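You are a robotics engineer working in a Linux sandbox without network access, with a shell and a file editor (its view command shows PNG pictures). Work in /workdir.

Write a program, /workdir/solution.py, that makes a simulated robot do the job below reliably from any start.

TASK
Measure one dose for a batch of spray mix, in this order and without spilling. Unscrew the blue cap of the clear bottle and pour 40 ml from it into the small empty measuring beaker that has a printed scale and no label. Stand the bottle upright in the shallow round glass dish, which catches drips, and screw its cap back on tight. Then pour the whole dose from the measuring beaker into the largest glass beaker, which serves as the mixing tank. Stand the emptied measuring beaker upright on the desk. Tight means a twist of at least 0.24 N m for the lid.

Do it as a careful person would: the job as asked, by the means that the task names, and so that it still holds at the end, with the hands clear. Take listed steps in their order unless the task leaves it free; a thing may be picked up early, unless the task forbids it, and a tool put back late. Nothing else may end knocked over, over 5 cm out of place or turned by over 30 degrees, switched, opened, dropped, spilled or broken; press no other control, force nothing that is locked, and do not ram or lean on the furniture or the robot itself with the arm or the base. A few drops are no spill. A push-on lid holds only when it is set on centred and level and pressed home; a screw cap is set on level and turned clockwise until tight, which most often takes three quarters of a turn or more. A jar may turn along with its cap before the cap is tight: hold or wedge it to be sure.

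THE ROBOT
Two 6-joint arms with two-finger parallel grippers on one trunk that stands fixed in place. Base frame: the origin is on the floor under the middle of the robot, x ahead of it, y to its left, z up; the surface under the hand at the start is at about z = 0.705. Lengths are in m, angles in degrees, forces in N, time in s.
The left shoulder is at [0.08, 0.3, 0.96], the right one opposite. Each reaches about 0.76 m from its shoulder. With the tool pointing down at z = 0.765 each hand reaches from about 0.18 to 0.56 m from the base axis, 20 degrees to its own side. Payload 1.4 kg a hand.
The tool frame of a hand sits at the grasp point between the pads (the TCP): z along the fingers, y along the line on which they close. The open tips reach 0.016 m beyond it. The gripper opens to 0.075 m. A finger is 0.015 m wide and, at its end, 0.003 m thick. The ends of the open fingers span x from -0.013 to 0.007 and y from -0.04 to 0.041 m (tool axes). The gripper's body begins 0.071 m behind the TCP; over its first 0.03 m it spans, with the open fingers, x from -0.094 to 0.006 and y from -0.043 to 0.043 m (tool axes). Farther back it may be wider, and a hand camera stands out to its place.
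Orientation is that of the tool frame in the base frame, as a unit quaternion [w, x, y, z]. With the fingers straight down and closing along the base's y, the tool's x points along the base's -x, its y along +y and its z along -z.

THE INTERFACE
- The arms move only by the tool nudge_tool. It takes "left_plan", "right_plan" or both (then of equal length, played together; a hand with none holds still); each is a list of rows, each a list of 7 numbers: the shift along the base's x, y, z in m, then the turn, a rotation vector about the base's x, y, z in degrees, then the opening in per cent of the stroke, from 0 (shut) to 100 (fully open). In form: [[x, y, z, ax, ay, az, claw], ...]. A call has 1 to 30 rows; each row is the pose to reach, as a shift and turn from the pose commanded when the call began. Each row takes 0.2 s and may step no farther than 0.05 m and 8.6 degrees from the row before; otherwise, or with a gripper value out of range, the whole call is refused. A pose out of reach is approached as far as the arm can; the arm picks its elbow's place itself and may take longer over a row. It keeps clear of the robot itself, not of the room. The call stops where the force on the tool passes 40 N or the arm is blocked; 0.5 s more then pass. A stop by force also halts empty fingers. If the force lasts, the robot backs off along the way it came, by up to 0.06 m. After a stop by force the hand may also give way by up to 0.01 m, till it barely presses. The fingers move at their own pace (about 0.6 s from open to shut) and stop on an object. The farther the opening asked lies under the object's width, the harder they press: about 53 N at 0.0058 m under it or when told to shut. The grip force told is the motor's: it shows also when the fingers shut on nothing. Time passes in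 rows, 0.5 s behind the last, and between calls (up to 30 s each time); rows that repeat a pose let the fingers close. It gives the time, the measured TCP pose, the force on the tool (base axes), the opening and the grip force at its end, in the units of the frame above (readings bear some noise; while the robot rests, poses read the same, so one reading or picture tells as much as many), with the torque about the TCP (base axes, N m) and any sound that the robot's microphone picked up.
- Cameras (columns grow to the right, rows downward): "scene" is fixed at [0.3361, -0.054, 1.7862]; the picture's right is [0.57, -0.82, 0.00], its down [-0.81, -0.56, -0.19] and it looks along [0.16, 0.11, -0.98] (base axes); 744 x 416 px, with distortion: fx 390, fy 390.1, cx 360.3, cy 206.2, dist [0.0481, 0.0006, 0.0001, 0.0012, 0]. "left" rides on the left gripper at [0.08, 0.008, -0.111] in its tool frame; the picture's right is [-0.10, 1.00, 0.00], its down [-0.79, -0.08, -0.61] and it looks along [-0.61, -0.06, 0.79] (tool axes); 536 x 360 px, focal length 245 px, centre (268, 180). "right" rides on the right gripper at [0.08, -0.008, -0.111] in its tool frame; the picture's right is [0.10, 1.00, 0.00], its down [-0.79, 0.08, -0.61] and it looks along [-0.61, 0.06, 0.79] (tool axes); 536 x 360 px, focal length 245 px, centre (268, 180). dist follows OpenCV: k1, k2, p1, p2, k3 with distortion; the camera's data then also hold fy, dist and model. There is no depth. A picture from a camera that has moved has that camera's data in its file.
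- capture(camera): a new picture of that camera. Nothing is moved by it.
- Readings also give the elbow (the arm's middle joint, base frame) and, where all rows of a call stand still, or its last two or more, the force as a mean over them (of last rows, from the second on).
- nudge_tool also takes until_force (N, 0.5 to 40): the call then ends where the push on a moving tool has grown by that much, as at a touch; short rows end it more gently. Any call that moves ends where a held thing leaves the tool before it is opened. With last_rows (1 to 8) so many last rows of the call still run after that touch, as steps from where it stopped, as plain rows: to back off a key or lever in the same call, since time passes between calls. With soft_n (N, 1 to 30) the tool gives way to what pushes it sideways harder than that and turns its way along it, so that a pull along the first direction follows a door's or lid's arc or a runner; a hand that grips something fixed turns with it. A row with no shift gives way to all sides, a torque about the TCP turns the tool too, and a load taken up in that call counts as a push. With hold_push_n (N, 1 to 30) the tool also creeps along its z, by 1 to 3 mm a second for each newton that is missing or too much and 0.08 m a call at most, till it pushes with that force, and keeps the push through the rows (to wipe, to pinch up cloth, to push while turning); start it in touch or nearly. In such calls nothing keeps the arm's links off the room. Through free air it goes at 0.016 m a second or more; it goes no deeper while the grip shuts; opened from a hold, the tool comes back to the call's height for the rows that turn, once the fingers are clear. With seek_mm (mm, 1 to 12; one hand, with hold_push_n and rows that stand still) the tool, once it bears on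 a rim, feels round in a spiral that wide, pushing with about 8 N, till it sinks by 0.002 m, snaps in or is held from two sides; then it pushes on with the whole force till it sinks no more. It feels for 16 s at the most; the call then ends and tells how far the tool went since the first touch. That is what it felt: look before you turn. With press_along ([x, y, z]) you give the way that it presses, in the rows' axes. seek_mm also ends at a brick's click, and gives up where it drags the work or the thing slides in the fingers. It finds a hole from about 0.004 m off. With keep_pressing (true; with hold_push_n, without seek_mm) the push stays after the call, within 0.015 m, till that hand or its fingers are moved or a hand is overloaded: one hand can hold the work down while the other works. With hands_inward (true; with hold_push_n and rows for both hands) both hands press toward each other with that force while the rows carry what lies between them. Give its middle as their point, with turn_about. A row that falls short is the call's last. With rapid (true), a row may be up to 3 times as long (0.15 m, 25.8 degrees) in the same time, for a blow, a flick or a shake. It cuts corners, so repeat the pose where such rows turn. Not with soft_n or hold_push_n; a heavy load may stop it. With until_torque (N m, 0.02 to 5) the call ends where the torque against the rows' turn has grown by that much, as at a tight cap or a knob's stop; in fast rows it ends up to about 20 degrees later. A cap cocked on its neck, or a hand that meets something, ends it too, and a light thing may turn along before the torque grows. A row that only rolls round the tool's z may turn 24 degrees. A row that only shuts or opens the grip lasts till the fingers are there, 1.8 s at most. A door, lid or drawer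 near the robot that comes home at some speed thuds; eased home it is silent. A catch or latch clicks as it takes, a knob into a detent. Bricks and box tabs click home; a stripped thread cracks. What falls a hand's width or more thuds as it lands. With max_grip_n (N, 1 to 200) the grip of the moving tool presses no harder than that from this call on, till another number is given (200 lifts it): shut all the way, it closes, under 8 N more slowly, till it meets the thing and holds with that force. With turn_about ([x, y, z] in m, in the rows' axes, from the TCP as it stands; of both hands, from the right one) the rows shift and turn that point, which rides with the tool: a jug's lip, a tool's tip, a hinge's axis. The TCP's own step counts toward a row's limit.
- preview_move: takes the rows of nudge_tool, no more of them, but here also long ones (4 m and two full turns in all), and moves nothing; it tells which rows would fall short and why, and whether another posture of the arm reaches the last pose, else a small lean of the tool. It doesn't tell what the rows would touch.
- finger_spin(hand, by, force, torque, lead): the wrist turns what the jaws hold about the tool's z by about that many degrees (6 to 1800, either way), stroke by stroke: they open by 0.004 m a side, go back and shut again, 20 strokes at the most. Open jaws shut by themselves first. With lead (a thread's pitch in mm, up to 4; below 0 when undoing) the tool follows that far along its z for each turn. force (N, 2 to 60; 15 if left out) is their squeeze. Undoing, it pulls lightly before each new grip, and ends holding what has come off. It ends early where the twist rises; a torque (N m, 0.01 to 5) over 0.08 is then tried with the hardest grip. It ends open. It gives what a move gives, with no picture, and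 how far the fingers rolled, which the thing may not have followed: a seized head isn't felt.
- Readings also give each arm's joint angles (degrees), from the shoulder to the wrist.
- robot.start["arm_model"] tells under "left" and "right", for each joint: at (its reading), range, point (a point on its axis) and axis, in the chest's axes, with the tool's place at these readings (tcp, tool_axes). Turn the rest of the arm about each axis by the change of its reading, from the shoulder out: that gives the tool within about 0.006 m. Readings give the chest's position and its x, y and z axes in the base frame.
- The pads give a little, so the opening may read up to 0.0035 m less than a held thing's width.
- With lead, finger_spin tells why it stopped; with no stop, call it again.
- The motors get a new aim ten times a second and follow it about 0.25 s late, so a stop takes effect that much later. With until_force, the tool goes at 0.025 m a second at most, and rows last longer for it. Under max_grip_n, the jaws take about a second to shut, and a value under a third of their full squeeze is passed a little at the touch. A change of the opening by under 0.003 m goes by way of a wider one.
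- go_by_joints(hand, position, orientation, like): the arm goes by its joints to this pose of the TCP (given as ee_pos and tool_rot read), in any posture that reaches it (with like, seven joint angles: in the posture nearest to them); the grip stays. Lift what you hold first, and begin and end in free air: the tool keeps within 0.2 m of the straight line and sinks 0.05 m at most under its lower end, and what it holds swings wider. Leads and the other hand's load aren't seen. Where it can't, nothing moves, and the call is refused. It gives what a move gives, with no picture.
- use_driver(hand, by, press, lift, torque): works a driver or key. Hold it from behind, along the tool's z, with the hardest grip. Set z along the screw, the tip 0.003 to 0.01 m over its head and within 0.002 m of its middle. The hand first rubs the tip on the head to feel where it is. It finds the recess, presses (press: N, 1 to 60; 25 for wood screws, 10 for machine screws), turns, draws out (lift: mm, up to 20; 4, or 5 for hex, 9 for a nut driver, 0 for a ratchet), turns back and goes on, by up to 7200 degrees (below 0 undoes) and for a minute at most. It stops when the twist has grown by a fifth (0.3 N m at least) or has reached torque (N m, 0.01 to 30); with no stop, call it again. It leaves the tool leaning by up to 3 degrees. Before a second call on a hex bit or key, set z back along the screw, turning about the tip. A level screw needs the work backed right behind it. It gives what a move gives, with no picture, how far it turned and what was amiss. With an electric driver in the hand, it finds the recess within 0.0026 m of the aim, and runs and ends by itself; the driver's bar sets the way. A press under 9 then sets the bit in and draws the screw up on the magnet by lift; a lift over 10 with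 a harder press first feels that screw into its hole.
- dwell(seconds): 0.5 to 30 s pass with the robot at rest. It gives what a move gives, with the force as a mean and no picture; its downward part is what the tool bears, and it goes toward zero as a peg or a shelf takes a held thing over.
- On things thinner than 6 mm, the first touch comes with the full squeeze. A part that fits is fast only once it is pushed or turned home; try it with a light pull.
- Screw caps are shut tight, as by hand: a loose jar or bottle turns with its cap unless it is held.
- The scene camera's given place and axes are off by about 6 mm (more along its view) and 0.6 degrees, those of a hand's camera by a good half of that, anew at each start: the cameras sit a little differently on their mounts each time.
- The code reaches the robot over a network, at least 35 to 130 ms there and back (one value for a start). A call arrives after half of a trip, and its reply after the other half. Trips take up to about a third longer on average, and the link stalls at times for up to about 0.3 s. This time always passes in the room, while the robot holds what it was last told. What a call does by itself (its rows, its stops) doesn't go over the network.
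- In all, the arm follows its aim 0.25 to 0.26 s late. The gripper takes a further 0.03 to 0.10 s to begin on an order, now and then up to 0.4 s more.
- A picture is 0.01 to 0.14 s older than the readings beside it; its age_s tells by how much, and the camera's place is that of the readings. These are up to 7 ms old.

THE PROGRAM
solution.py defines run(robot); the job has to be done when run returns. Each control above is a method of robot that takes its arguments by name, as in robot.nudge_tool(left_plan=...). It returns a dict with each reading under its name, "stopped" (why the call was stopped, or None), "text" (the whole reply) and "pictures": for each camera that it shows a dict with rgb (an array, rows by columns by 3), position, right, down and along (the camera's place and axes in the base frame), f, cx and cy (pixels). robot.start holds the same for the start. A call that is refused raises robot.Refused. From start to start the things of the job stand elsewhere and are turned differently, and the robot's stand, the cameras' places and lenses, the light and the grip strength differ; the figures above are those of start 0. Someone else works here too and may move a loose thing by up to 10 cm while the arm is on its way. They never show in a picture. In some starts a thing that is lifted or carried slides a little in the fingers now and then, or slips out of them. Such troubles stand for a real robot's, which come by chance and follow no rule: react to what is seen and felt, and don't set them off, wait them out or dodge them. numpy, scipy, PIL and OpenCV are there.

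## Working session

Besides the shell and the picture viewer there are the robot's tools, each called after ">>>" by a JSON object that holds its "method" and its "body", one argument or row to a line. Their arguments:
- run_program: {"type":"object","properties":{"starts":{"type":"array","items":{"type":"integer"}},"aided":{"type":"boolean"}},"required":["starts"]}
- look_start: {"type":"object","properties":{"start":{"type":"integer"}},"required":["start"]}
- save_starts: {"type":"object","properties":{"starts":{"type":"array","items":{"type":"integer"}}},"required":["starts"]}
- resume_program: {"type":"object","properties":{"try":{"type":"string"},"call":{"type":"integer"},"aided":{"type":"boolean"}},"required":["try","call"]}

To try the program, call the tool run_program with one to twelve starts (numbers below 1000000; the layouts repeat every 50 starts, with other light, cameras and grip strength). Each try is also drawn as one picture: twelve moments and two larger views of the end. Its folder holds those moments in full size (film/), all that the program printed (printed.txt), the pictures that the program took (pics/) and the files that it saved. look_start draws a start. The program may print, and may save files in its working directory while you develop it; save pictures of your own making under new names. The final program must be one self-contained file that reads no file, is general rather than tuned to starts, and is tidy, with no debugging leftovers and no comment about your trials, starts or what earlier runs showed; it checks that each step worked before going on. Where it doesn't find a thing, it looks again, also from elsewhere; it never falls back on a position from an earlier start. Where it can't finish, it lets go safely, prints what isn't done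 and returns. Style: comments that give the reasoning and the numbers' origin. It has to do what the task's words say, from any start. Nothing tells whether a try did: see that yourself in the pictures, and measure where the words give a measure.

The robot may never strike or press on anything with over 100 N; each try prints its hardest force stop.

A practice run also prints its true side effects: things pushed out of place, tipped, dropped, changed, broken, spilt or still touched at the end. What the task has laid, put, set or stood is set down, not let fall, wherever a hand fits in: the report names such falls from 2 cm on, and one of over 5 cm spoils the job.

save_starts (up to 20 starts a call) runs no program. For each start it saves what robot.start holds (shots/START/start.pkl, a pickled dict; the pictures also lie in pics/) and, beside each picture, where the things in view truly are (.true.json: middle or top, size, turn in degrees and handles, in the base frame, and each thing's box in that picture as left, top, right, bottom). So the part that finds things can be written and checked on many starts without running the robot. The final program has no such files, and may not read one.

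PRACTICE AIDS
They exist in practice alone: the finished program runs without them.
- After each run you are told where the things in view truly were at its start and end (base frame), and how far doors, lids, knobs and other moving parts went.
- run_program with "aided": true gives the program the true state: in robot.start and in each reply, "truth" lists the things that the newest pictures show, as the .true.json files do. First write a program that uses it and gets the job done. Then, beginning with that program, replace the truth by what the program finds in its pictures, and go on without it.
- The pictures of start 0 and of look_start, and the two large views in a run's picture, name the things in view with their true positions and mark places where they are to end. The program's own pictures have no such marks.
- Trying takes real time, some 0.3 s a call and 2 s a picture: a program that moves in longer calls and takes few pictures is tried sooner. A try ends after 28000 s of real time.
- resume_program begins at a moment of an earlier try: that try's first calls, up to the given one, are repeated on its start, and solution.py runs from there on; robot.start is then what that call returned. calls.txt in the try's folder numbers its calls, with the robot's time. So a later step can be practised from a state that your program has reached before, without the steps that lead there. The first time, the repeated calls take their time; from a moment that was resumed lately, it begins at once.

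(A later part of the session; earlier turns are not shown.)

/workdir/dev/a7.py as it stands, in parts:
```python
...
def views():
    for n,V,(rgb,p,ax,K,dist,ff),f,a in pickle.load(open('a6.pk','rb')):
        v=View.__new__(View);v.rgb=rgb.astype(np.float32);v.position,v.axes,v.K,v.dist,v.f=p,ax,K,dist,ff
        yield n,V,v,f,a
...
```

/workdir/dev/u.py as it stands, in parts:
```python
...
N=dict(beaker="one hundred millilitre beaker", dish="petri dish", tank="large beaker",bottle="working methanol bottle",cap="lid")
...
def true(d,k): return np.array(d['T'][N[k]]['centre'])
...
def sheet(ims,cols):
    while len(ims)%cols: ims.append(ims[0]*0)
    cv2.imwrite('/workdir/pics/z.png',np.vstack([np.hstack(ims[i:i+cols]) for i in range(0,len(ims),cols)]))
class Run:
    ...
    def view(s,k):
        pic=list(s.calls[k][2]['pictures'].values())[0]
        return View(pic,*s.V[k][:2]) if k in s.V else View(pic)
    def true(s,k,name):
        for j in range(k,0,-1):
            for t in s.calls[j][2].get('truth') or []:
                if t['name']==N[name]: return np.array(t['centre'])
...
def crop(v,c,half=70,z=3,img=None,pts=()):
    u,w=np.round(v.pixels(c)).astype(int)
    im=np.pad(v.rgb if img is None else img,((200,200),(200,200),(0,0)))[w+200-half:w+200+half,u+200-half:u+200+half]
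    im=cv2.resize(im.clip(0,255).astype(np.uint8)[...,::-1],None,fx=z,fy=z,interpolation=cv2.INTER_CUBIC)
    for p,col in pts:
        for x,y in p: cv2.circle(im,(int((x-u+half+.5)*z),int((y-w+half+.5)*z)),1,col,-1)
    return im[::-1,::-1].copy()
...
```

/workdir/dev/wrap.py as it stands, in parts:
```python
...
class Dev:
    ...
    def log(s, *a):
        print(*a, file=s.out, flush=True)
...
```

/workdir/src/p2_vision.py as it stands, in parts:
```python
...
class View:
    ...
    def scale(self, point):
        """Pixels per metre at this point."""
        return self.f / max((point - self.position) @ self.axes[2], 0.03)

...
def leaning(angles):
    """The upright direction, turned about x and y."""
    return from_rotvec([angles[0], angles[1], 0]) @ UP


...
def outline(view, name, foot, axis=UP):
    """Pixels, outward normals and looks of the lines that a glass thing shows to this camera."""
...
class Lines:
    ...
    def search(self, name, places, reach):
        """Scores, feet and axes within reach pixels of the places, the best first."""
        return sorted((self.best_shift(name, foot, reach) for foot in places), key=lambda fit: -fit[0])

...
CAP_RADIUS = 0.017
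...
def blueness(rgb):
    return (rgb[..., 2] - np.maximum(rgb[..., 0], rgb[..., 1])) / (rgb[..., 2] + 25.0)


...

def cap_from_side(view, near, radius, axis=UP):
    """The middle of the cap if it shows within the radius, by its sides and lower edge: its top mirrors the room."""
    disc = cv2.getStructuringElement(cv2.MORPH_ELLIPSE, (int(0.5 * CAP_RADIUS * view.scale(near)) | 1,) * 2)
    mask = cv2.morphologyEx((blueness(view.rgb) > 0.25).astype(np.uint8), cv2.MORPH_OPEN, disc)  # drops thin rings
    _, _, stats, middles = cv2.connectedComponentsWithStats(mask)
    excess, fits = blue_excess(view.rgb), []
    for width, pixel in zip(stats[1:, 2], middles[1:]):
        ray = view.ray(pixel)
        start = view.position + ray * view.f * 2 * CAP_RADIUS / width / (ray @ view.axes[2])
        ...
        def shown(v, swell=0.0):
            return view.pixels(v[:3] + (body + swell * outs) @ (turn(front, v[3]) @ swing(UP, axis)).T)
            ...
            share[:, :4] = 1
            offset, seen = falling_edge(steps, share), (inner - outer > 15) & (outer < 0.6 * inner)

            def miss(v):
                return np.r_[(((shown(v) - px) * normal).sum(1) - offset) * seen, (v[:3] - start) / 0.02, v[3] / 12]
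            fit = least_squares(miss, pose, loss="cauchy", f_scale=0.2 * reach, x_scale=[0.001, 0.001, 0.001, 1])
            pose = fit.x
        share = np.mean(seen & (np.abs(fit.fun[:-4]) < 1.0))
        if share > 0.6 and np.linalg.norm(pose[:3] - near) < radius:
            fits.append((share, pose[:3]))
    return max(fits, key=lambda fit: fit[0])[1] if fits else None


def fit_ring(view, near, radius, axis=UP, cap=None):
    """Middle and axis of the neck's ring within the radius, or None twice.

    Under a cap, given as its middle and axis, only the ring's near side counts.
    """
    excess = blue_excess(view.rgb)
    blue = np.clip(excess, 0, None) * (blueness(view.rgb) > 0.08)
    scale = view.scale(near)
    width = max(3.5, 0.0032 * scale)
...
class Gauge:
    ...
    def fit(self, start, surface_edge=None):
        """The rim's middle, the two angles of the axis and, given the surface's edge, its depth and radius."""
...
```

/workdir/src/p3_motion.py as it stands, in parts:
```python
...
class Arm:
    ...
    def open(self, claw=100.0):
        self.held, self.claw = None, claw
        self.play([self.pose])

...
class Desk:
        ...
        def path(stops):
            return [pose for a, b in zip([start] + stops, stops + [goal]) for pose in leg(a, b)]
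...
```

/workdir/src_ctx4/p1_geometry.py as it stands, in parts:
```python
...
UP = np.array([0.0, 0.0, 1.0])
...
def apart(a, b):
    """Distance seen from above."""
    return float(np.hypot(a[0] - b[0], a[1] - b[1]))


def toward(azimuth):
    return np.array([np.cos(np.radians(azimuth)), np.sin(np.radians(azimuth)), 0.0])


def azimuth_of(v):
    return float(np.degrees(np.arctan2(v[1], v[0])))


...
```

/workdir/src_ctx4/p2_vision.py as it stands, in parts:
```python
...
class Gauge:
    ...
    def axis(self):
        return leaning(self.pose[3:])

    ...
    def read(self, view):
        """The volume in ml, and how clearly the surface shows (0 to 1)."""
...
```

```bash
cd /workdir; grep -n "|L" runs/018_start109/log.txt | sed -E 's/ F\(.*o[0-9.]+ / /' | cut -c1-220 | tail -12; echo; grep -n "TROUBLE" runs/018_start109/log.txt | head; echo; grep -n "|L" runs/018_start116/log.txt | sed -E 's/ F\(.*o[0-9.]+ / /' | cut -c1-220 | tail -12; grep -n "TROUBLE" runs/018_start116/log.txt | head; cat runs/018_start109/printed.txt | head -20; cat runs/018_start116/printed.txt | head -20
```

```text
329:206 t235 recover>lift>settle L1 d(-0,1,14) r(-1,-1,0) c0 ->(426,-162,939)  |L(422,-164,934) t16 y-16
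343:216 t244 recap>seat_cap>travel L5 d(-4,5,-43) r(0,0,0) c0 ->(421,-155,907)  |L(417,-156,903) t17 y-16
344:217 t245 recap>seat_cap>settle L1 d(0,-2,-11) r(1,1,-0) c0 ->(422,-157,898)  |L(418,-158,894) t16 y-16
348:220 t247 recover>lift>settle L4 d(0,0,40) r(0,0,0) c0 ->(422,-157,925)  |L(418,-159,919) t16 y-16
349:221 t248 recover>lift>settle L1 d(-0,0,14) r(-1,-0,0) c0 ->(422,-156,936)  |L(418,-158,931) t16 y-16
355:226 t256 give_up>set_aside>carry>travel L11 d(202,145,-183) r(7,10,13) c0 ->(621,-12,770)  |L(617,-12,767) t6 y-4
356:227 t257 give_up>set_aside>carry>settle L1 d(3,0,-16) r(1,1,0) c0 ->(624,-12,754)  |L(621,-12,751) t5 y-4
357:228 t259 give_up>set_aside>put_down>lower_to_touch>settle L4 d(0,0,-25) r(0,0,0) c0 ->(624,-12,730)  |L(620,-11,727) t5 y-4
358:229 t260 give_up>set_aside>put_down>lower_to_touch L1 d(0,0,-6) r(-0,-1,-0) c0 ->(628,-14,729)  |L(624,-13,725) t6 y-4
359:230 t260 give_up>set_aside>put_down>lower_to_touch L1 d(-3,2,-6) r(0,1,-0) c0 ->(626,-13,723)  |L(623,-13,720) t6 y-4
360:231 t261 give_up>set_aside>put_down>lower_to_touch L1 d(-2,1,-6) r(0,0,-0) c0 ->(625,-13,719)  |L(621,-12,715) t6 y-4
365:236 t266 give_up>set_aside>let_go>open L1 d(0,0,0) r(0,0,0) c100 ->(628,-10,721)  |L(621,-12,713) t0 y-3

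289:    recover TROUBLE the left hand's camera does not find the cap
309:    recover TROUBLE the left hand's camera does not find the cap
330:    recover TROUBLE the left hand's camera does not find the cap
350:    recover TROUBLE the left hand's camera does not find the cap

113:89 t85 uncap>unscrew>twist L8 d(-1,-1,0) r(-0,-0,60) c0 ->(418,-141,851)  |L(421,-136,838) t4 y66
117:91 t87 uncap>unscrew>pull_cap>shift L5 d(0,0,30) r(0,0,0) c0 ->(418,-141,878)  |L(421,-136,865) t4 y67
120:93 t88 uncap>unscrew>pull_cap>shift L2 d(-27,30,20) r(0,0,0) c0 ->(393,-112,903)  |L(396,-108,891) t4 y67
121:94 t90 pour_dose>approach>travel L8 d(158,214,-69) r(15,12,-11) c0 ->(551,102,844)  |L(551,106,837) t18 y55
122:95 t91 pour_dose>approach>settle L1 d(-0,-0,-10) r(1,1,-1) c0 ->(551,102,835)  |L(551,105,828) t19 y54
219:132 t148 pour_dose>meter>tip_to R12 d(0,1,-8) r(6,4,0) c0 ->(544,-16,815)  |B(548,-23,803) t80 y74 |L(551,105,826) t19 y54
322:193 t230 give_up>set_aside>carry>travel L8 d(-51,9,-79) r(-12,-16,35) c0 ->(501,110,757)  |L(501,114,751) t3 y90
323:194 t230 give_up>set_aside>carry>settle L1 d(-1,1,-4) r(0,0,0) c0 ->(500,110,752)  |L(500,114,746) t3 y91
324:195 t232 give_up>set_aside>put_down>lower_to_touch>settle L4 d(0,0,-24) r(0,0,0) c0 ->(497,111,725)  |L(497,115,719) t3 y91
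325:196 t232 give_up>set_aside>put_down>lower_to_touch>settle L1 d(3,-1,3) r(-0,-1,-0) c0 ->(500,110,728)  |L(501,114,721) t3 y91
326:197 t233 give_up>set_aside>put_down>lower_to_touch L1 d(-0,-0,-6) r(-0,0,-0) c0 ->(500,110,722)  |L(501,114,716) t3 y91
331:202 t237 give_up>set_aside>let_go>open L1 d(0,0,0) r(0,0,0) c100 ->(502,112,724)  |T(566,201,768) t0 y8 |L(501,115,713) t0 y91
297:    recover TROUBLE the bottle is not under the right hand
305:    recover TROUBLE the bottle is not to be seen
313:    recover TROUBLE the bottle is not to be seen
321:    recover TROUBLE the bottle is not to be seen
The measuring beaker holds 39.9 ml.
While trying to screw the cap on tight: the left hand's camera does not find the cap
While trying to screw the cap on tight: the left hand's camera does not find the cap
While trying to screw the cap on tight: the left hand's camera does not find the cap
While trying to screw the cap on tight: the left hand's camera does not find the cap
Not done: screw the cap on tight; slide the dish back to its place; pour the dose into the tank; stand the measuring beaker on the desk.
The measuring beaker holds 40.6 ml.
While trying to screw the cap on tight: the bottle is not under the right hand
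While trying to screw the cap on tight: the bottle is not to be seen
While trying to screw the cap on tight: the bottle is not to be seen
While trying to screw the cap on tight: the bottle is not to be seen
Not done: screw the cap on tight; slide the dish back to its place; pour the dose into the tank; stand the measuring beaker on the desk.
```

```bash
cd /workdir; sed -n 262,312p runs/018_start109/log.txt | sed -E 's/ F\([^)]*\) M\([^)]*\)//' | cut -c1-200; echo ------; sed -n 255,298p runs/018_start116/log.txt | sed -E 's/ M\([^)]*\)//' | cut -c1-220
```

```text
153 t183 stand_in_dish>put_down>lower_to_touch>settle R1 d(0,0,-11) r(0,0,0) c0 ->(622,-165,794) o63.1  |B(620,-171,789) t1 y-2
154 t184 stand_in_dish>put_down>lower_to_touch R1 d(1,0,-6) r(-0,-1,-0) c0 ->(624,-165,790) o63.1  |B(623,-171,785) t0 y-2
155 t185 stand_in_dish>put_down>lower_to_touch R1 d(-1,0,-6) r(0,1,0) c0 ->(623,-165,782) o63.1  |B(621,-170,776) t1 y-2
156 t185 stand_in_dish>put_down>lower_to_touch R1 d(0,0,-6) r(0,-0,0) c0 ->(626,-165,782) o63.1  |B(625,-171,776) t0 y-2
157 t186 stand_in_dish>put_down>lower_to_touch R1 d(-3,0,-6) r(0,1,0) c0 ->(626,-164,781) o63.1 
158 t187 stand_in_dish>put_down>lower_to_touch>shift R1 d(0,0,7) r(0,0,0) c0 ->(626,-165,781) o63.1 
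    plan_station (420,-160) 113 -102
159 t190 recap>slide_dish R8 d(-69,3,-1) r(-0,1,12) c0 ->(556,-158,782) o63.1  |B(555,-162,776) t1 y11 |D(561,-164,712) t0 y-88 |L(572,49,796) t18 y-21
160 t192 recap>slide_dish R8 d(-68,-1,-2) r(-1,-0,12) c0 ->(491,-158,783) o63.1  |B(491,-162,776) t1 y23 |D(499,-163,712) t0 y-76
161 t194 recap>slide_dish R9 d(-72,1,-3) r(-1,0,14) c0 ->(420,-157,784) o63.1  |B(421,-162,775) t0 y36 |D(429,-161,712) t0 y-63
162 t195 recap>slide_dish R1 d(-1,0,-4) r(-1,-0,1) c0 ->(419,-157,784) o63.1 
163 t196 recap>straighten_bottle>relax R1 d(5,1,8) r(1,-0,-1) c0 ->(420,-158,784) o63.1 
164 t197 recap>straighten_bottle>open R1 d(0,0,0) r(0,0,0) c100 ->(417,-157,784) o75.1 
165 t198 recap>straighten_bottle>grip_bottle>settle R1 d(2,0,-6) r(1,0,0) c100 ->(423,-158,786) o75.1 
166 t199 recap>straighten_bottle>grip_bottle>settle R1 d(-3,1,-8) r(1,1,-0) c100 ->(419,-156,777) o75.1 
167 t199 recap>straighten_bottle>grip_bottle PIC right
    fit_ring near(420.7,-159.4,828.2) -> (422.3,-161.2,827.6) ax(1,0,57)
168 t200 recap>straighten_bottle>grip_bottle>settle R1 d(2,-2,0) r(-0,-1,0) c100 ->(419,-157,776) o75.1 
169 t201 recap>straighten_bottle>grip_bottle>shut_on R1 d(0,0,0) r(0,0,0) c0 ->(420,-157,777) o63.4 
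170 t201 recap>straighten_bottle>grip_bottle>check_bottle_in_hand PIC right
    fit_ring near(421.5,-161.6,827.6) -> (422.4,-162.3,827.9) ax(1,1,57)
171 t204 recap>seat_cap>travel L8 d(-153,-207,95) r(-21,-24,2) c0 ->(424,-157,886) o32.2  |L(419,-159,881) t15 y-17
172 t204 recap>seat_cap>settle L1 d(-1,-1,10) r(-1,-1,1) c0 ->(424,-156,895) o32.2  |L(420,-158,890) t16 y-16
173 t205 recap>seat_cap>wait L2 d(0,0,0) r(0,0,0) c0 ->(424,-157,895) o32.2 
174 t205 recap>seat_cap>off_seat PIC left
    cap_from_side near(421.2,-154.7,888.2) -> None
175 t207 recover>lift>settle L4 d(0,0,40) r(0,0,0) c0 ->(423,-156,931) o32.2  |L(419,-158,926) t16 y-16
    recover TROUBLE the left hand's camera does not find the cap
    plan_station (420,-160) 113 -102
176 t208 recap>slide_dish R1 d(-2,2,-1) r(0,0,0) c0 ->(419,-156,777) o63.4 
177 t209 recap>slide_dish R1 d(-2,1,-1) r(-0,0,0) c0 ->(418,-155,777) o63.4 
178 t210 recap>straighten_bottle>relax R1 d(3,-1,9) r(1,-0,-1) c0 ->(419,-156,778) o63.4 
179 t212 recap>straighten_bottle>open R1 d(0,0,0) r(0,0,0) c100 ->(419,-156,777) o75.1 
180 t212 recap>straighten_bottle>grip_bottle>settle R1 d(2,-1,0) r(-1,-0,-0) c100 ->(417,-156,778) o75.1 
181 t213 recap>straighten_bottle>grip_bottle>settle R1 d(3,-1,-0) r(-0,-1,-0) c100 ->(419,-157,779) o75.1 
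182 t213 recap>straighten_bottle>grip_bottle PIC right
    fit_ring near(421.4,-160.1,828.2) -> (421.7,-161.1,828.0) ax(1,0,57)
183 t214 recap>straighten_bottle>grip_bottle>shut_on R1 d(0,0,0) r(0,0,0) c0 ->(420,-158,778) o63.3  |D(427,-161,712) t0 y-63
184 t214 recap>straighten_bottle>grip_bottle>check_bottle_in_hand PIC right
    fit_ring near(421.7,-161.1,828.0) -> (422.3,-161.8,828.2) ax(0,1,57)
185 t216 recap>seat_cap>travel L5 d(-0,-1,-36) r(0,0,-0) c0 ->(422,-155,910) o32.2  |L(418,-157,906) t17 y-16
186 t217 recap>seat_cap>settle L1 d(1,-2,-14) r(1,1,-0) c0 ->(423,-158,896) o32.2  |L(419,-160,892) t16 y-16
187 t218 recap>seat_cap>wait L2 d(0,0,0) r(0,0,0) c0 ->(423,-158,896) o32.2 
188 t218 recap>seat_cap>off_seat PIC left
    cap_from_side near(420.4,-156.3,889.3) -> None
189 t220 recover>lift>settle L4 d(0,0,40) r(0,0,0) c0 ->(424,-160,920) o32.2  |L(420,-161,915) t15 y-16
190 t221 recover>lift>settle L2 d(-1,1,16) r(-1,-1,0) c0 ->(423,-159,939) o32.2  |L(419,-161,933) t16 y-16
    recover TROUBLE the left hand's camera does not find the cap
    plan_station (420,-160) 113 -102
191 t222 recap>slide_dish R1 d(-2,2,-1) r(-0,0,1) c0 ->(420,-157,778) o63.3 
192 t223 recap>slide_dish R1 d(-2,0,-1) r(0,0,0) c0 ->(420,-157,778) o63.3 
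------
144 t170 pour_dose>meter>tip_to R12 d(-1,-3,-10) r(6,4,0) c0 ->(542,-15,816) F(3,3,-4) o63.3  |B(547,-22,804) t86 y58
    tip_to 90.4 read 90.84
145 t170 pour_dose>meter>watch PIC left
    __init__ q0.82
    fit_ring near(512.6,14.4,813.3) -> (512.9,13.9,813.4) ax(-39,41,3)
    watch rim(499.1,44.3,789.4)
    volume 40.6 calm 0.77 (46.6,23.1)
146 t174 pour_dose>tip_to R17 d(6,-8,-1) r(77,48,0) c0 ->(556,-25,823) F(-3,0,-1) o63.3  TXT:right hand out of reach, approached as far as the arm can: row 17 (row 17: joint 6 at its end (1 is at the shoulder); short by 
    tip_to 0.0 read 6.11
147 t177 stand_in_dish>approach>travel R14 d(-191,-257,-1) r(5,3,-9) c0 ->(368,-280,826) F(0,1,-1) o63.3  |B(373,-271,825) t9 y92
148 t179 stand_in_dish>approach>wait R3 d(0,0,0) r(0,0,0) c0 ->(368,-280,826) F(1,-0,-3) o63.3 
149 t179 stand_in_dish>approach PIC right
    find dish near(528,-237,705) r0.03 -> 0.62 (520.0,-241.1,700.8) axis(-0,1)
150 t179 stand_in_dish>check_bottle_in_hand PIC right
    fit_ring near(366.2,-281.5,875.7) -> (366.1,-284.9,874.5) ax(-2,-6,57)
151 t181 stand_in_dish>travel R9 d(153,40,-27) r(-4,2,-2) c0 ->(518,-240,801) F(-7,3,1) o63.3  |B(522,-236,794) t4 y89
152 t182 stand_in_dish>settle R1 d(3,1,-3) r(-1,-0,1) c0 ->(522,-240,799) F(-5,2,0) o63.3  |B(526,-236,791) t3 y90
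153 t182 stand_in_dish PIC right
    find dish near(520,-241,701) r0.02 -> 0.36 (522.5,-236.0,711.6) axis(-2,-7)
154 t183 stand_in_dish>settle R1 d(1,6,5) r(0,0,1) c0 ->(522,-236,800) F(-4,2,-2) o63.3  |B(526,-231,792) t2 y90
155 t184 stand_in_dish>settle R1 d(1,1,4) r(0,-0,-0) c0 ->(524,-235,801) F(4,-3,-5) o63.3  |B(528,-232,792) t2 y90
156 t185 stand_in_dish>put_down>lower_to_touch>settle R1 d(0,0,-8) r(0,0,0) c0 ->(524,-236,800) F(-4,2,0) o63.3 
157 t186 stand_in_dish>put_down>lower_to_touch>settle R1 d(-1,0,-7) r(0,0,0) c0 ->(522,-234,791) F(-5,2,-1) o63.3  |B(527,-230,783) t2 y90
158 t186 stand_in_dish>put_down>lower_to_touch R1 d(2,-1,-6) r(-0,-0,-0) c0 ->(526,-235,789) F(0,-1,-0) o63.3  |B(531,-231,781) t3 y90
159 t187 stand_in_dish>put_down>lower_to_touch R1 d(-2,-0,-6) r(-0,1,-0) c0 ->(526,-236,788) F(-4,2,3) o63.3 
160 t188 stand_in_dish>put_down>lower_to_touch R1 d(-2,1,-6) r(-0,1,-0) c0 ->(526,-235,788) F(-4,1,3) o63.3 
161 t189 stand_in_dish>put_down>lower_to_touch>shift R1 d(0,0,10) r(0,0,0) c0 ->(526,-235,788) F(1,-1,-2) o63.3 
    plan_station (420,-140) 116 -109
162 t191 recap>slide_dish R6 d(-35,32,-1) r(-0,0,12) c0 ->(489,-203,787) F(-2,-0,-1) o63.3  |B(493,-200,781) t3 y103 |D(499,-203,712) t0 y112
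163 t193 recap>slide_dish R6 d(-34,33,-0) r(0,-0,14) c0 ->(455,-170,786) F(-0,-1,-2) o63.3  |B(460,-167,781) t3 y117 |D(466,-170,712) t0 y122
164 t195 recap>slide_dish R6 d(-36,31,1) r(-0,-0,14) c0 ->(421,-138,791) F(-5,1,0) o63.3  |B(425,-136,787) t4 y131 |D(457,-163,712) t0 y124
165 t196 recap>slide_dish R1 d(-1,-1,-4) r(-0,0,0) c0 ->(421,-138,790) F(-0,0,1) o63.3 
166 t196 recap>straighten_bottle>relax R2 d(8,1,20) r(3,-1,1) c0 ->(426,-139,800) F(-5,1,-0) o63.3  |B(430,-137,796) t5 y133
167 t197 recap>straighten_bottle>open R1 d(0,0,0) r(0,0,0) c100 ->(425,-137,805) F(-2,-0,-1) o74.9  |B(363,-69,738) t90 y50 |D(455,-164,712) t0 y123
168 t198 recap>straighten_bottle>grip_bottle>settle R2 d(-5,1,-16) r(-0,2,-2) c100 ->(423,-135,796) F(-0,0,2) o74.9 
169 t199 recap>straighten_bottle>grip_bottle>settle R1 d(-2,-2,-7) r(-1,1,-0) c100 ->(420,-136,789) F(-5,0,2) o74.9 
170 t199 recap>straighten_bottle>grip_bottle PIC right
    fit_ring near(421.9,-139.4,839.3) -> None
171 t200 recover>open R1 d(0,0,0) r(0,0,0) c100 ->(420,-136,789) F(-5,1,1) o74.9 
172 t201 recover>withdraw>settle R4 d(0,0,25) r(0,0,0) c100 ->(420,-136,806) F(5,-1,-2) o74.9 
173 t202 recover>withdraw>settle R1 d(1,1,8) r(0,-1,0) c100 ->(420,-136,814) F(5,-1,-3) o74.9 
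174 t204 recover>withdraw>settle R5 d(9,-18,96) r(0,-0,0) c100 ->(429,-152,905) F(-4,1,-2) o74.9 
    recover TROUBLE the bottle is not under the right hand
175 t205 recap>take_bottle>approach>travel R4 d(-8,16,18) r(-1,0,-23) c100 ->(422,-139,928) F(5,-2,-1) o74.9 
```

```bash
cd /workdir/dev; cat > e1.py <<'E'
from u import *
r=Run('018_start116'); ims=[]
for k in (149,153):
    v=r.view(k); D=r.true(k,'dish'); print(k,D*1000)
    c=np.array([.520,-.241,.7008]) if k==149 else np.array([.5225,-.236,.7116])
    ims.append(crop(v,c,110,2))
    ims.append(crop(v,c,110,2,pts=[(outline(v,'dish',c,UP if k==149 else leaning(np.array([7,-2])))[0],(0,0,255))]))
r=Run('018_start109')
for k in (174,188):
    v=r.view(k); ims.append(crop(v,np.array([.4212,-.1547,.888]),110,2))
sheet(ims,3)
E
python e1.py
```

```text
149 [ 526. -236.  712.]
153 [ 526. -236.  712.]
```

View /workdir/pics/z.png

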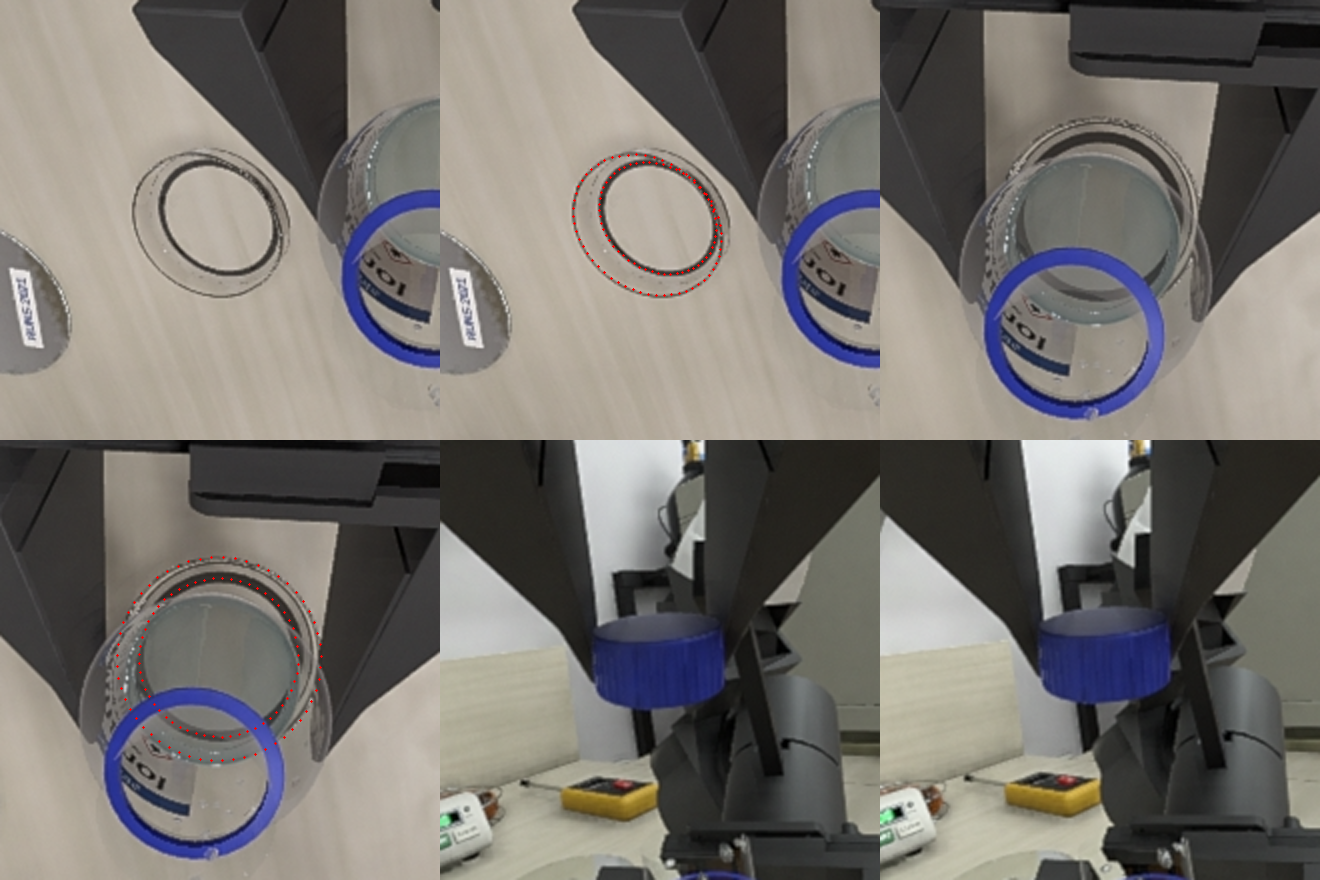

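```bash
cd /workdir/dev; cat > e2.py <<'E'
from u import *
import os
for name in sorted(os.listdir('/workdir/runs')):
    if name[:3]<'011' or not os.path.exists('/workdir/runs/%s/rec.pkl'%name): continue
    r=Run(name)
    ks=[k for k,l in r.log.items() if 'stand_in_dish>put_down' in l]
    if not ks or r.true(ks[-1],'dish') is None: continue
    def st(k):
        B,D=r.true(k,'bottle'),r.true(k,'dish'); return "%.0f/%.0f"%(1000*B[2]-776,1000*apart(B,D))
    out=[]
    first=[k for k in ks if k<ks[0]+15]
    out.append('put '+st(first[0])+' '+st(first[-1]))
    for w in ('recap>slide_dish','return_dish>slide_dish'):
        out.append('| '+' '.join(st(k) for k,l in r.log.items() if w in l)[:60])
    print(name[:3],name[9:],*out)
E
python e2.py | tail -60
```

```text
011 18 put 9/2 0/6 | 0/6 0/7 -1/9 0/8 -1/8 -1/8 3/10 3/4 2/1 2/3 | 
011 3 put 13/3 0/5 | 1/5 0/7 0/8 0/7 0/6 | 0/9 0/8 0/6 0/7 0/7
011 9 put 9/3 0/5 | 0/8 0/8 0/7 0/7 0/6 0/6 -1/5 -1/5 | 
012 10 put 0/4 0/6 | -1/8 0/6 -1/7 0/7 | 0/9 0/8 0/8 0/7
012 18 put 2/5 -1/8 | 0/7 0/8 -1/7 0/8 0/9 0/8 | 0/9 0/9 0/9 0/8 0/9 0/9
012 2 put 11/3 0/6 | 1/8 0/7 0/7 0/7 | 0/9 0/7 -1/7 -1/8
012 4 put 21/5 0/5 | 0/6 0/7 0/9 0/8 0/8 | 0/9 0/9 0/7 0/7 0/8
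012 5 put 1/3 0/4 | 0/7 0/8 0/9 0/9 0/8 -1/7 -1/7 | 0/9 0/8 0/7 0/8 0/7
012 6 put 15/4 0/5 | 1/5 0/7 0/8 0/9 0/9 | 0/10 0/9 0/9 0/8 0/8
012 9 put 7/4 0/6 | 1/9 0/6 0/7 0/7 | 0/10 0/8 0/7 0/8 0/8
013 1 put 8/4 0/4 | 0/8 1/9 1/10 1/9 1/9 | 0/7 0/6 0/9 0/8 0/9
013 11 put 6/4 0/6 | 0/6 0/7 0/7 -1/7 | 0/9 0/8 0/7 0/8
013 13 put 15/2 0/2 | 0/8 0/8 0/8 | 0/8 0/8 0/8
013 14 put 23/5 0/3 | 0/7 0/8 0/7 0/7 -1/5 -1/5 | 0/9 0/7
013 16 put 15/1 0/2 | 7/10 15/55 21/102 22/102 -4/100 -4/103 -4/103 | -4/76 -4/75 -4/76 -4/76
013 19 put 16/5 0/5 | 1/4 0/4 0/6 0/7 0/7 | 0/8 0/9 0/9 0/8 0/8
013 7 put 11/2 0/4 | 0/7 0/7 0/7 0/7 | 0/6 0/6 0/8 0/9
013 8 put 16/1 0/4 | 5/10 11/41 15/104 18/103 | -4/76 -3/77 -4/76 -2/75
014 1 put 11/2 0/3 | 0/6 0/7 0/8 0/8 -1/7 | 0/9 0/8 0/8 0/7 0/9
014 14 put 14/3 0/4 | 0/9 0/9 0/6 0/7 | 0/8 0/9
014 15 put 14/6 4/4 | 0/8 0/8 0/9 | 0/9 0/8 0/8
014 16 put 17/0 0/1 | 0/7 1/5 2/5 0/5 | 0/9 0/8 0/7 -1/8
014 17 put 10/4 0/6 | 0/7 0/6 0/6 | 0/9 0/7 -1/7
014 50 put 12/1 0/3 | 2/7 3/9 2/9 | 0/8 0/8 0/7
014 53 put 22/6 1/6 | 1/4 0/4 0/6 2/6 2/6 0/6 -1/7 | 0/9 0/8 0/9 0/8 0/8
014 8 put 17/4 0/5 | 0/8 0/9 0/9 0/9 | 0/8 0/8 -1/7 -1/7
015 14 put 14/3 0/4 | 0/9 0/9 | 
016 14 put 14/3 0/4 | 0/9 0/9 | 
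018 102 put 10/3 0/3 | 0/7 0/8 0/7 0/7 | 0/8 0/7 0/8 0/8
018 104 put 18/2 0/5 | 0/8 0/8 0/8 0/7 | 0/7 0/7 0/7 0/7
018 105 put 23/1 0/4 | 0/6 0/7 0/6 0/8 0/8 | -1/7 0/6 0/7 0/8 0/8
018 109 put 13/1 0/4 | 0/6 0/8 -1/8 0/7 -1/7 0/7 0/6 0/6 0/5 0/6 | 
018 110 put 28/3 0/4 | 0/7 0/7 -1/8 -1/8 | 0/7 0/7 0/9 0/8
018 111 put 13/6 0/6 | 0/7 0/8 0/9 0/9 | 0/8 0/7 0/8 -1/8
018 116 put 16/5 4/5 | 5/7 5/7 11/42 11/42 | 
018 118 put 14/2 0/4 | 0/6 0/8 0/7 0/8 5/7 5/7 | 0/7 0/6 -1/7 0/7 0/8 0/9
018 119 put 12/3 1/2 | 1/7 1/5 1/5 0/5 0/6 | 0/6 0/8 0/8 3/8 2/8
```

```bash
cd /workdir/dev; cat > e3.py <<'E'
from u import *
r=Run('018_start109')
v=r.view(174); near=np.array([.4212,-.1547,.8882])
p,R=r.V[174][2]; held=r.V[174][3]; axis=R@held[2]; print(axis)
disc = cv2.getStructuringElement(cv2.MORPH_ELLIPSE, (int(0.5 * CAP_RADIUS * v.scale(near)) | 1,) * 2)
print(disc.shape)
mask = cv2.morphologyEx((blueness(v.rgb) > 0.25).astype(np.uint8), cv2.MORPH_OPEN, disc)
print(cv2.connectedComponentsWithStats(mask)[2])
src=open('/workdir/src/p2_vision.py').read()
src=src[src.index('def cap_from_side'):src.index('def fit_ring')].replace("        if share > 0.6","        print(share,pose*1000,seen*1,fit.fun,inner,outer);global PX;PX=shown(pose)\n        if share > 0.6")
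exec(src)
print(cap_from_side(v,near,0.015,axis))
sheet([crop(v,near,50,6,pts=[(PX,(0,0,255))])],1)
E
python e3.py | head -30
```

```text
[-0.2  0.1  1. ]
(17, 17)
[[     0      0    536    360 190843]
 [   235    125     66     41   2117]]
0.525 [ 417.8 -151.5  902.7  859.4] [1 1 1 1 1 1 1 1 1 1 1 0 0 0 0 0 0 0 0 0 0 0 0 0 0 0 0 0 0 1 1 1 1 1 1 1 1 1 1 1] [ 0.1 -0.2 -0.3 -0.3 -0.4 -0.2  0.   0.2  0.4  1.   1.5  0.  -0.  -0.  -0.  -0.  -0.  -0.  -0.  -0.  -0.  -0.  -0.  -0.  -0.  -0.  -0.  -0.   0.   0.3  0.2  0.1  0.1  0.1 -0.  -0.  -0.1 -0.2 -0.2
 -0.3 -0.1  0.2  0.9  0.1] [45.7 48.5 50.4 50.2 48.9 49.1 50.8 54.3 54.8 49.4 30.7 10.3  0.  -0.2 -0.7 -0.7 -1.4 -1.  -0.7 -1.2 -1.9 -1.4 -2.1 -1.4 -2.  -1.  -1.5 -3.1  5.5 20.7 33.8 40.4 41.4 42.3 46.  50.3 51.8 52.8 53.3
 52.7] [-3.  -2.4 -2.1 -1.5 -0.5  0.2  0.2 -0.2 -0.2 -0.6 -0.7 -1.4 -0.5 -1.4 -1.  -1.  -1.2 -1.  -2.7 -2.2 -2.4 -1.7 -1.9 -1.7 -2.1 -1.4 -1.5 -3.  -3.4 -2.9 -2.2 -1.3 -1.3 -0.7 -0.5 -0.2 -0.1 -0.9 -0.7
 -1.1]
None
```

View /workdir/pics/z.png

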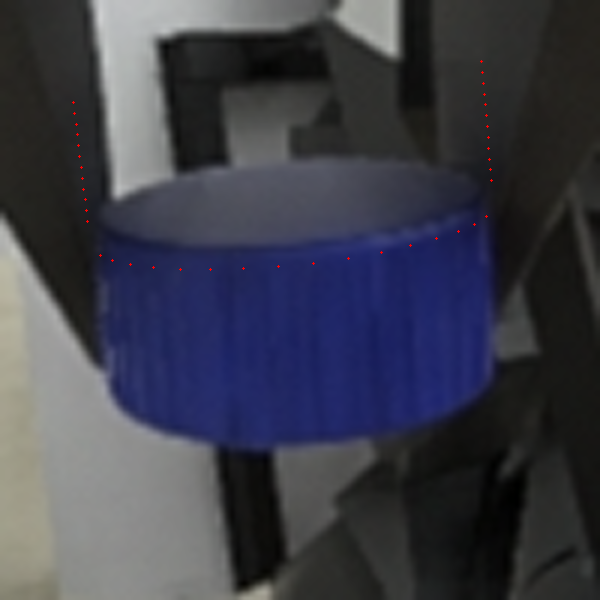

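```bash
cd /workdir/dev; cat > e4.py <<'E'
from u import *
import os,re
r=Run('018_start116'); print([t for t in r.calls[160][2]['truth'] if t['name'] in (N['bottle'],N['dish'])])
for name in sorted(os.listdir('/workdir/runs')):
    if name[:3]<'012' or not os.path.exists('/workdir/runs/%s/views.pkl'%name): continue
    r=Run(name)
    ks=[k for k,l in r.log.items() if 'stand_in_dish>put_down' in l]
    ps=[k for k,l in r.log.items() if ' stand_in_dish PIC' in l and ks and k<ks[0]]
    if not ps or r.true(ks[-1],'dish') is None or ps[-1] not in r.V: continue
    k=ps[-1]; (p,R),held=r.V[k][2:4]; h=azimuth_of(R[:,2]); F=np.array([toward(h),toward(h+90)])
    foot=p+R@held[1]; cen=p+R@(held[1]+0.067*held[2])
    L=open('/workdir/runs/%s/log.txt'%name).read().split('\n')
    i=[j for j,l in enumerate(L) if l.startswith('%d t'%k)][0]
    m=re.search(r'-> ([\d.]+) \(([^)]*)\) axis(\S+)',L[i+1]); est=np.array(eval(m[2]))/1000
    def tilt(k): return [t.get('tilt') for t in r.calls[k][2]['truth'] if t['name']==N['bottle']][0]
    e=[k for k in ks if k<ks[0]+15][-1]
    print(name[:3],name[9:].ljust(3),m[1],m[3].ljust(7),'seen c-D',1000*F@(cen-est),'true',1000*F@(r.true(k,'bottle')-r.true(k,'dish')),'dz err %.0f'%(1000*((cen-est)[2]-(r.true(k,'bottle')[2]-.705))),'lean',57*F@(R@held[2]),tilt(k),'end',1000*F@(r.true(e,'bottle')-r.true(e,'dish')),tilt(e))
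E
python e4.py | tail -60
```

```text
[{'name': 'working methanol bottle', 'centre': [0.531, -0.231, 0.78], 'size': [0.066, 0.066, 0.133], 'yaw': 90.0, 'tilt': 3, 'foot_top_z': [0.711, 0.849]}, {'name': 'petri dish', 'centre': [0.527, -0.235, 0.712], 'size': [0.088, 0.088, 0.014], 'yaw': 105.0, 'tilt': 0, 'foot_top_z': [0.705, 0.719]}]
012 10  0.23 (-2,-6) seen c-D [-1.7  0.1] true [ 1.3 -2.9] dz err 20 lean [-0.   0.2] 1 end [ 2.7 -5.7] 1
012 18  0.22 (2,-6)  seen c-D [-5.2 -0.3] true [-2. -4.] dz err 7 lean [ 0.  -0.3] 2 end [ 4. -7.] 0
012 2   0.28 (-0,-9) seen c-D [-3. -2.] true [-2.1 -4.5] dz err 1 lean [ 0.2 -0.3] 0 end [ 3.2 -5.5] 2
012 4   0.24 (-1,-2) seen c-D [-0.6 -1.1] true [-1.5 -1.6] dz err -1 lean [ 0.1 -0.3] 1 end [-0.1 -5.4] 0
012 5   0.30 (-1,-1) seen c-D [-0.4 -0.8] true [0.6 1.3] dz err 5 lean [0.2 0.2] 1 end [ 2.3 -3.4] 2
012 6   0.31 (6,-4)  seen c-D [3.2 1.5] true [ 3.6 -0.3] dz err -4 lean [0.2 0.3] 1 end [ 2.4 -4.4] 2
012 9   0.34 (6,-5)  seen c-D [-1.8 -0.4] true [ 2.4 -1.5] dz err 1 lean [-0.1  0.2] 1 end [ 4.8 -3. ] 1
013 1   0.30 (3,7)   seen c-D [ 0.9 -0.1] true [-4.9 -1.5] dz err 2 lean [ 0.5 -0.3] 3 end [-3.  -2.8] 2
013 11  0.34 (5,-5)  seen c-D [-4.9  4. ] true [0.1 5.4] dz err 3 lean [ 0.4 -0.2] 1 end [ 5.7 -1. ] 1
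013 13  0.36 (3,-6)  seen c-D [-0.8 -1.3] true [-0.1  2. ] dz err 1 lean [-0.2  0.1] 2 end [2.  0.1] 1
013 14  0.31 (6,-6)  seen c-D [-4.2 -1.4] true [-5.  -2.1] dz err -6 lean [-0.1 -0.3] 0 end [ 0.1 -3. ] 1
013 16  0.36 (2,-4)  seen c-D [ 1.6 -0.2] true [1.  0.3] dz err 4 lean [ 0.1 -0.4] 1 end [ 1.5 -1.7] 1
013 19  0.37 (-6,0)  seen c-D [3.5 4.4] true [5.7 2.2] dz err -5 lean [0.2 0.2] 2 end [ 4.2 -3.3] 2
013 7   0.34 (-2,-2) seen c-D [-3.2  0.9] true [-1.7  1.4] dz err -1 lean [ 0.2 -0. ] 1 end [ 3.1 -1.9] 2
013 8   0.41 (-1,-5) seen c-D [ 0.4 -0.4] true [ 0.5 -0.9] dz err -0 lean [-0.2  0.2] 1 end [ 1.8 -3.6] 2
014 1   0.30 (-0,-2) seen c-D [-1.1 -4.8] true [-2.7 -7.3] dz err -1 lean [ 0.1 -0.4] 1 end [-0.7 -2.7] 2
014 14  0.34 (-1,-3) seen c-D [-4.4  0.8] true [-3.  -1.1] dz err -1 lean [ 0.3 -0.5] 1 end [ 3.1 -1.9] 1
014 15  0.36 (-2,4)  seen c-D [1.9 5.4] true [5.  5.2] dz err -4 lean [ 0.5 -0.5] 2 end [ 3.4 -1.3] 3
014 16  0.30 (2,-10) seen c-D [-5.9 -1.3] true [-7.  -1.1] dz err -2 lean [-0.1 -0. ] 2 end [ 0.3 -1. ] 2
014 17  0.37 (-3,-9) seen c-D [0.3 4.5] true [4.8 7.5] dz err 1 lean [0.  0.1] 1 end [6.1 0.4] 1
014 50  0.42 (-2,-8) seen c-D [5.6 3. ] true [6.7 2.3] dz err 3 lean [ 0.3 -0.1] 1 end [ 1.5 -2.8] 0
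014 53  0.28 (2,-11) seen c-D [-7.7 -0.5] true [-7.8 -4.5] dz err -4 lean [ 0.1 -0.1] 2 end [ 1.2 -6.2] 3
014 8   0.41 (-5,-1) seen c-D [ 0.8 -0.2] true [2.2 0. ] dz err 1 lean [-0.1 -0.3] 0 end [ 4.5 -2.2] 1
015 14  0.34 (-1,-3) seen c-D [-4.4  0.8] true [-3.  -1.1] dz err -1 lean [ 0.3 -0.5] 1 end [ 3.1 -1.9] 1
016 14  0.34 (-1,-3) seen c-D [-4.4  0.8] true [-3.  -1.1] dz err -1 lean [ 0.3 -0.5] 1 end [ 3.1 -1.9] 1
018 102 0.31 (2,-1)  seen c-D [1.1 1. ] true [-1.8 -1.3] dz err -0 lean [-0.2  0.6] 1 end [-0.6 -3.1] 2
018 104 0.36 (-1,-1) seen c-D [ 1.3 -0.3] true [ 1.  -2.8] dz err -1 lean [-0.1 -0.2] 1 end [ 1.6 -4.7] 0
018 105 0.25 (1,-3)  seen c-D [-6.7  3.5] true [-6.6  7.3] dz err -8 lean [-0.2 -0.2] 2 end [ 2.2 -3.5] 1
018 109 0.31 (2,-9)  seen c-D [-0.6  1.5] true [0.7 1.2] dz err -3 lean [ 0.1 -0.5] 1 end [ 3.  -3.3] 0
018 110 0.33 (4,-4)  seen c-D [ 5.1 -4.7] true [ 3.8 -5.5] dz err -5 lean [0.2 0.1] 1 end [-0.4 -4.1] 1
018 111 0.33 (-2,-6) seen c-D [-1.4  1.2] true [3.7 1.5] dz err -3 lean [ 0.4 -0.3] 1 end [ 5.8 -0.8] 0
018 116 0.36 (-2,-7) seen c-D [-6.  -0.5] true [0. 0.] dz err 1 lean [0.3 0.1] 3 end [ 4.7 -1.8] 3
018 118 0.34 (-1,-5) seen c-D [0.5 1.7] true [2.2 0.4] dz err -1 lean [ 0.2 -0.6] 1 end [ 3.2 -2.6] 1
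018 119 0.42 (2,-7)  seen c-D [5.2 1.3] true [6.2 1.1] dz err -3 lean [ 0.2 -0.2] 4 end [ 1.8 -1.3] 5
```

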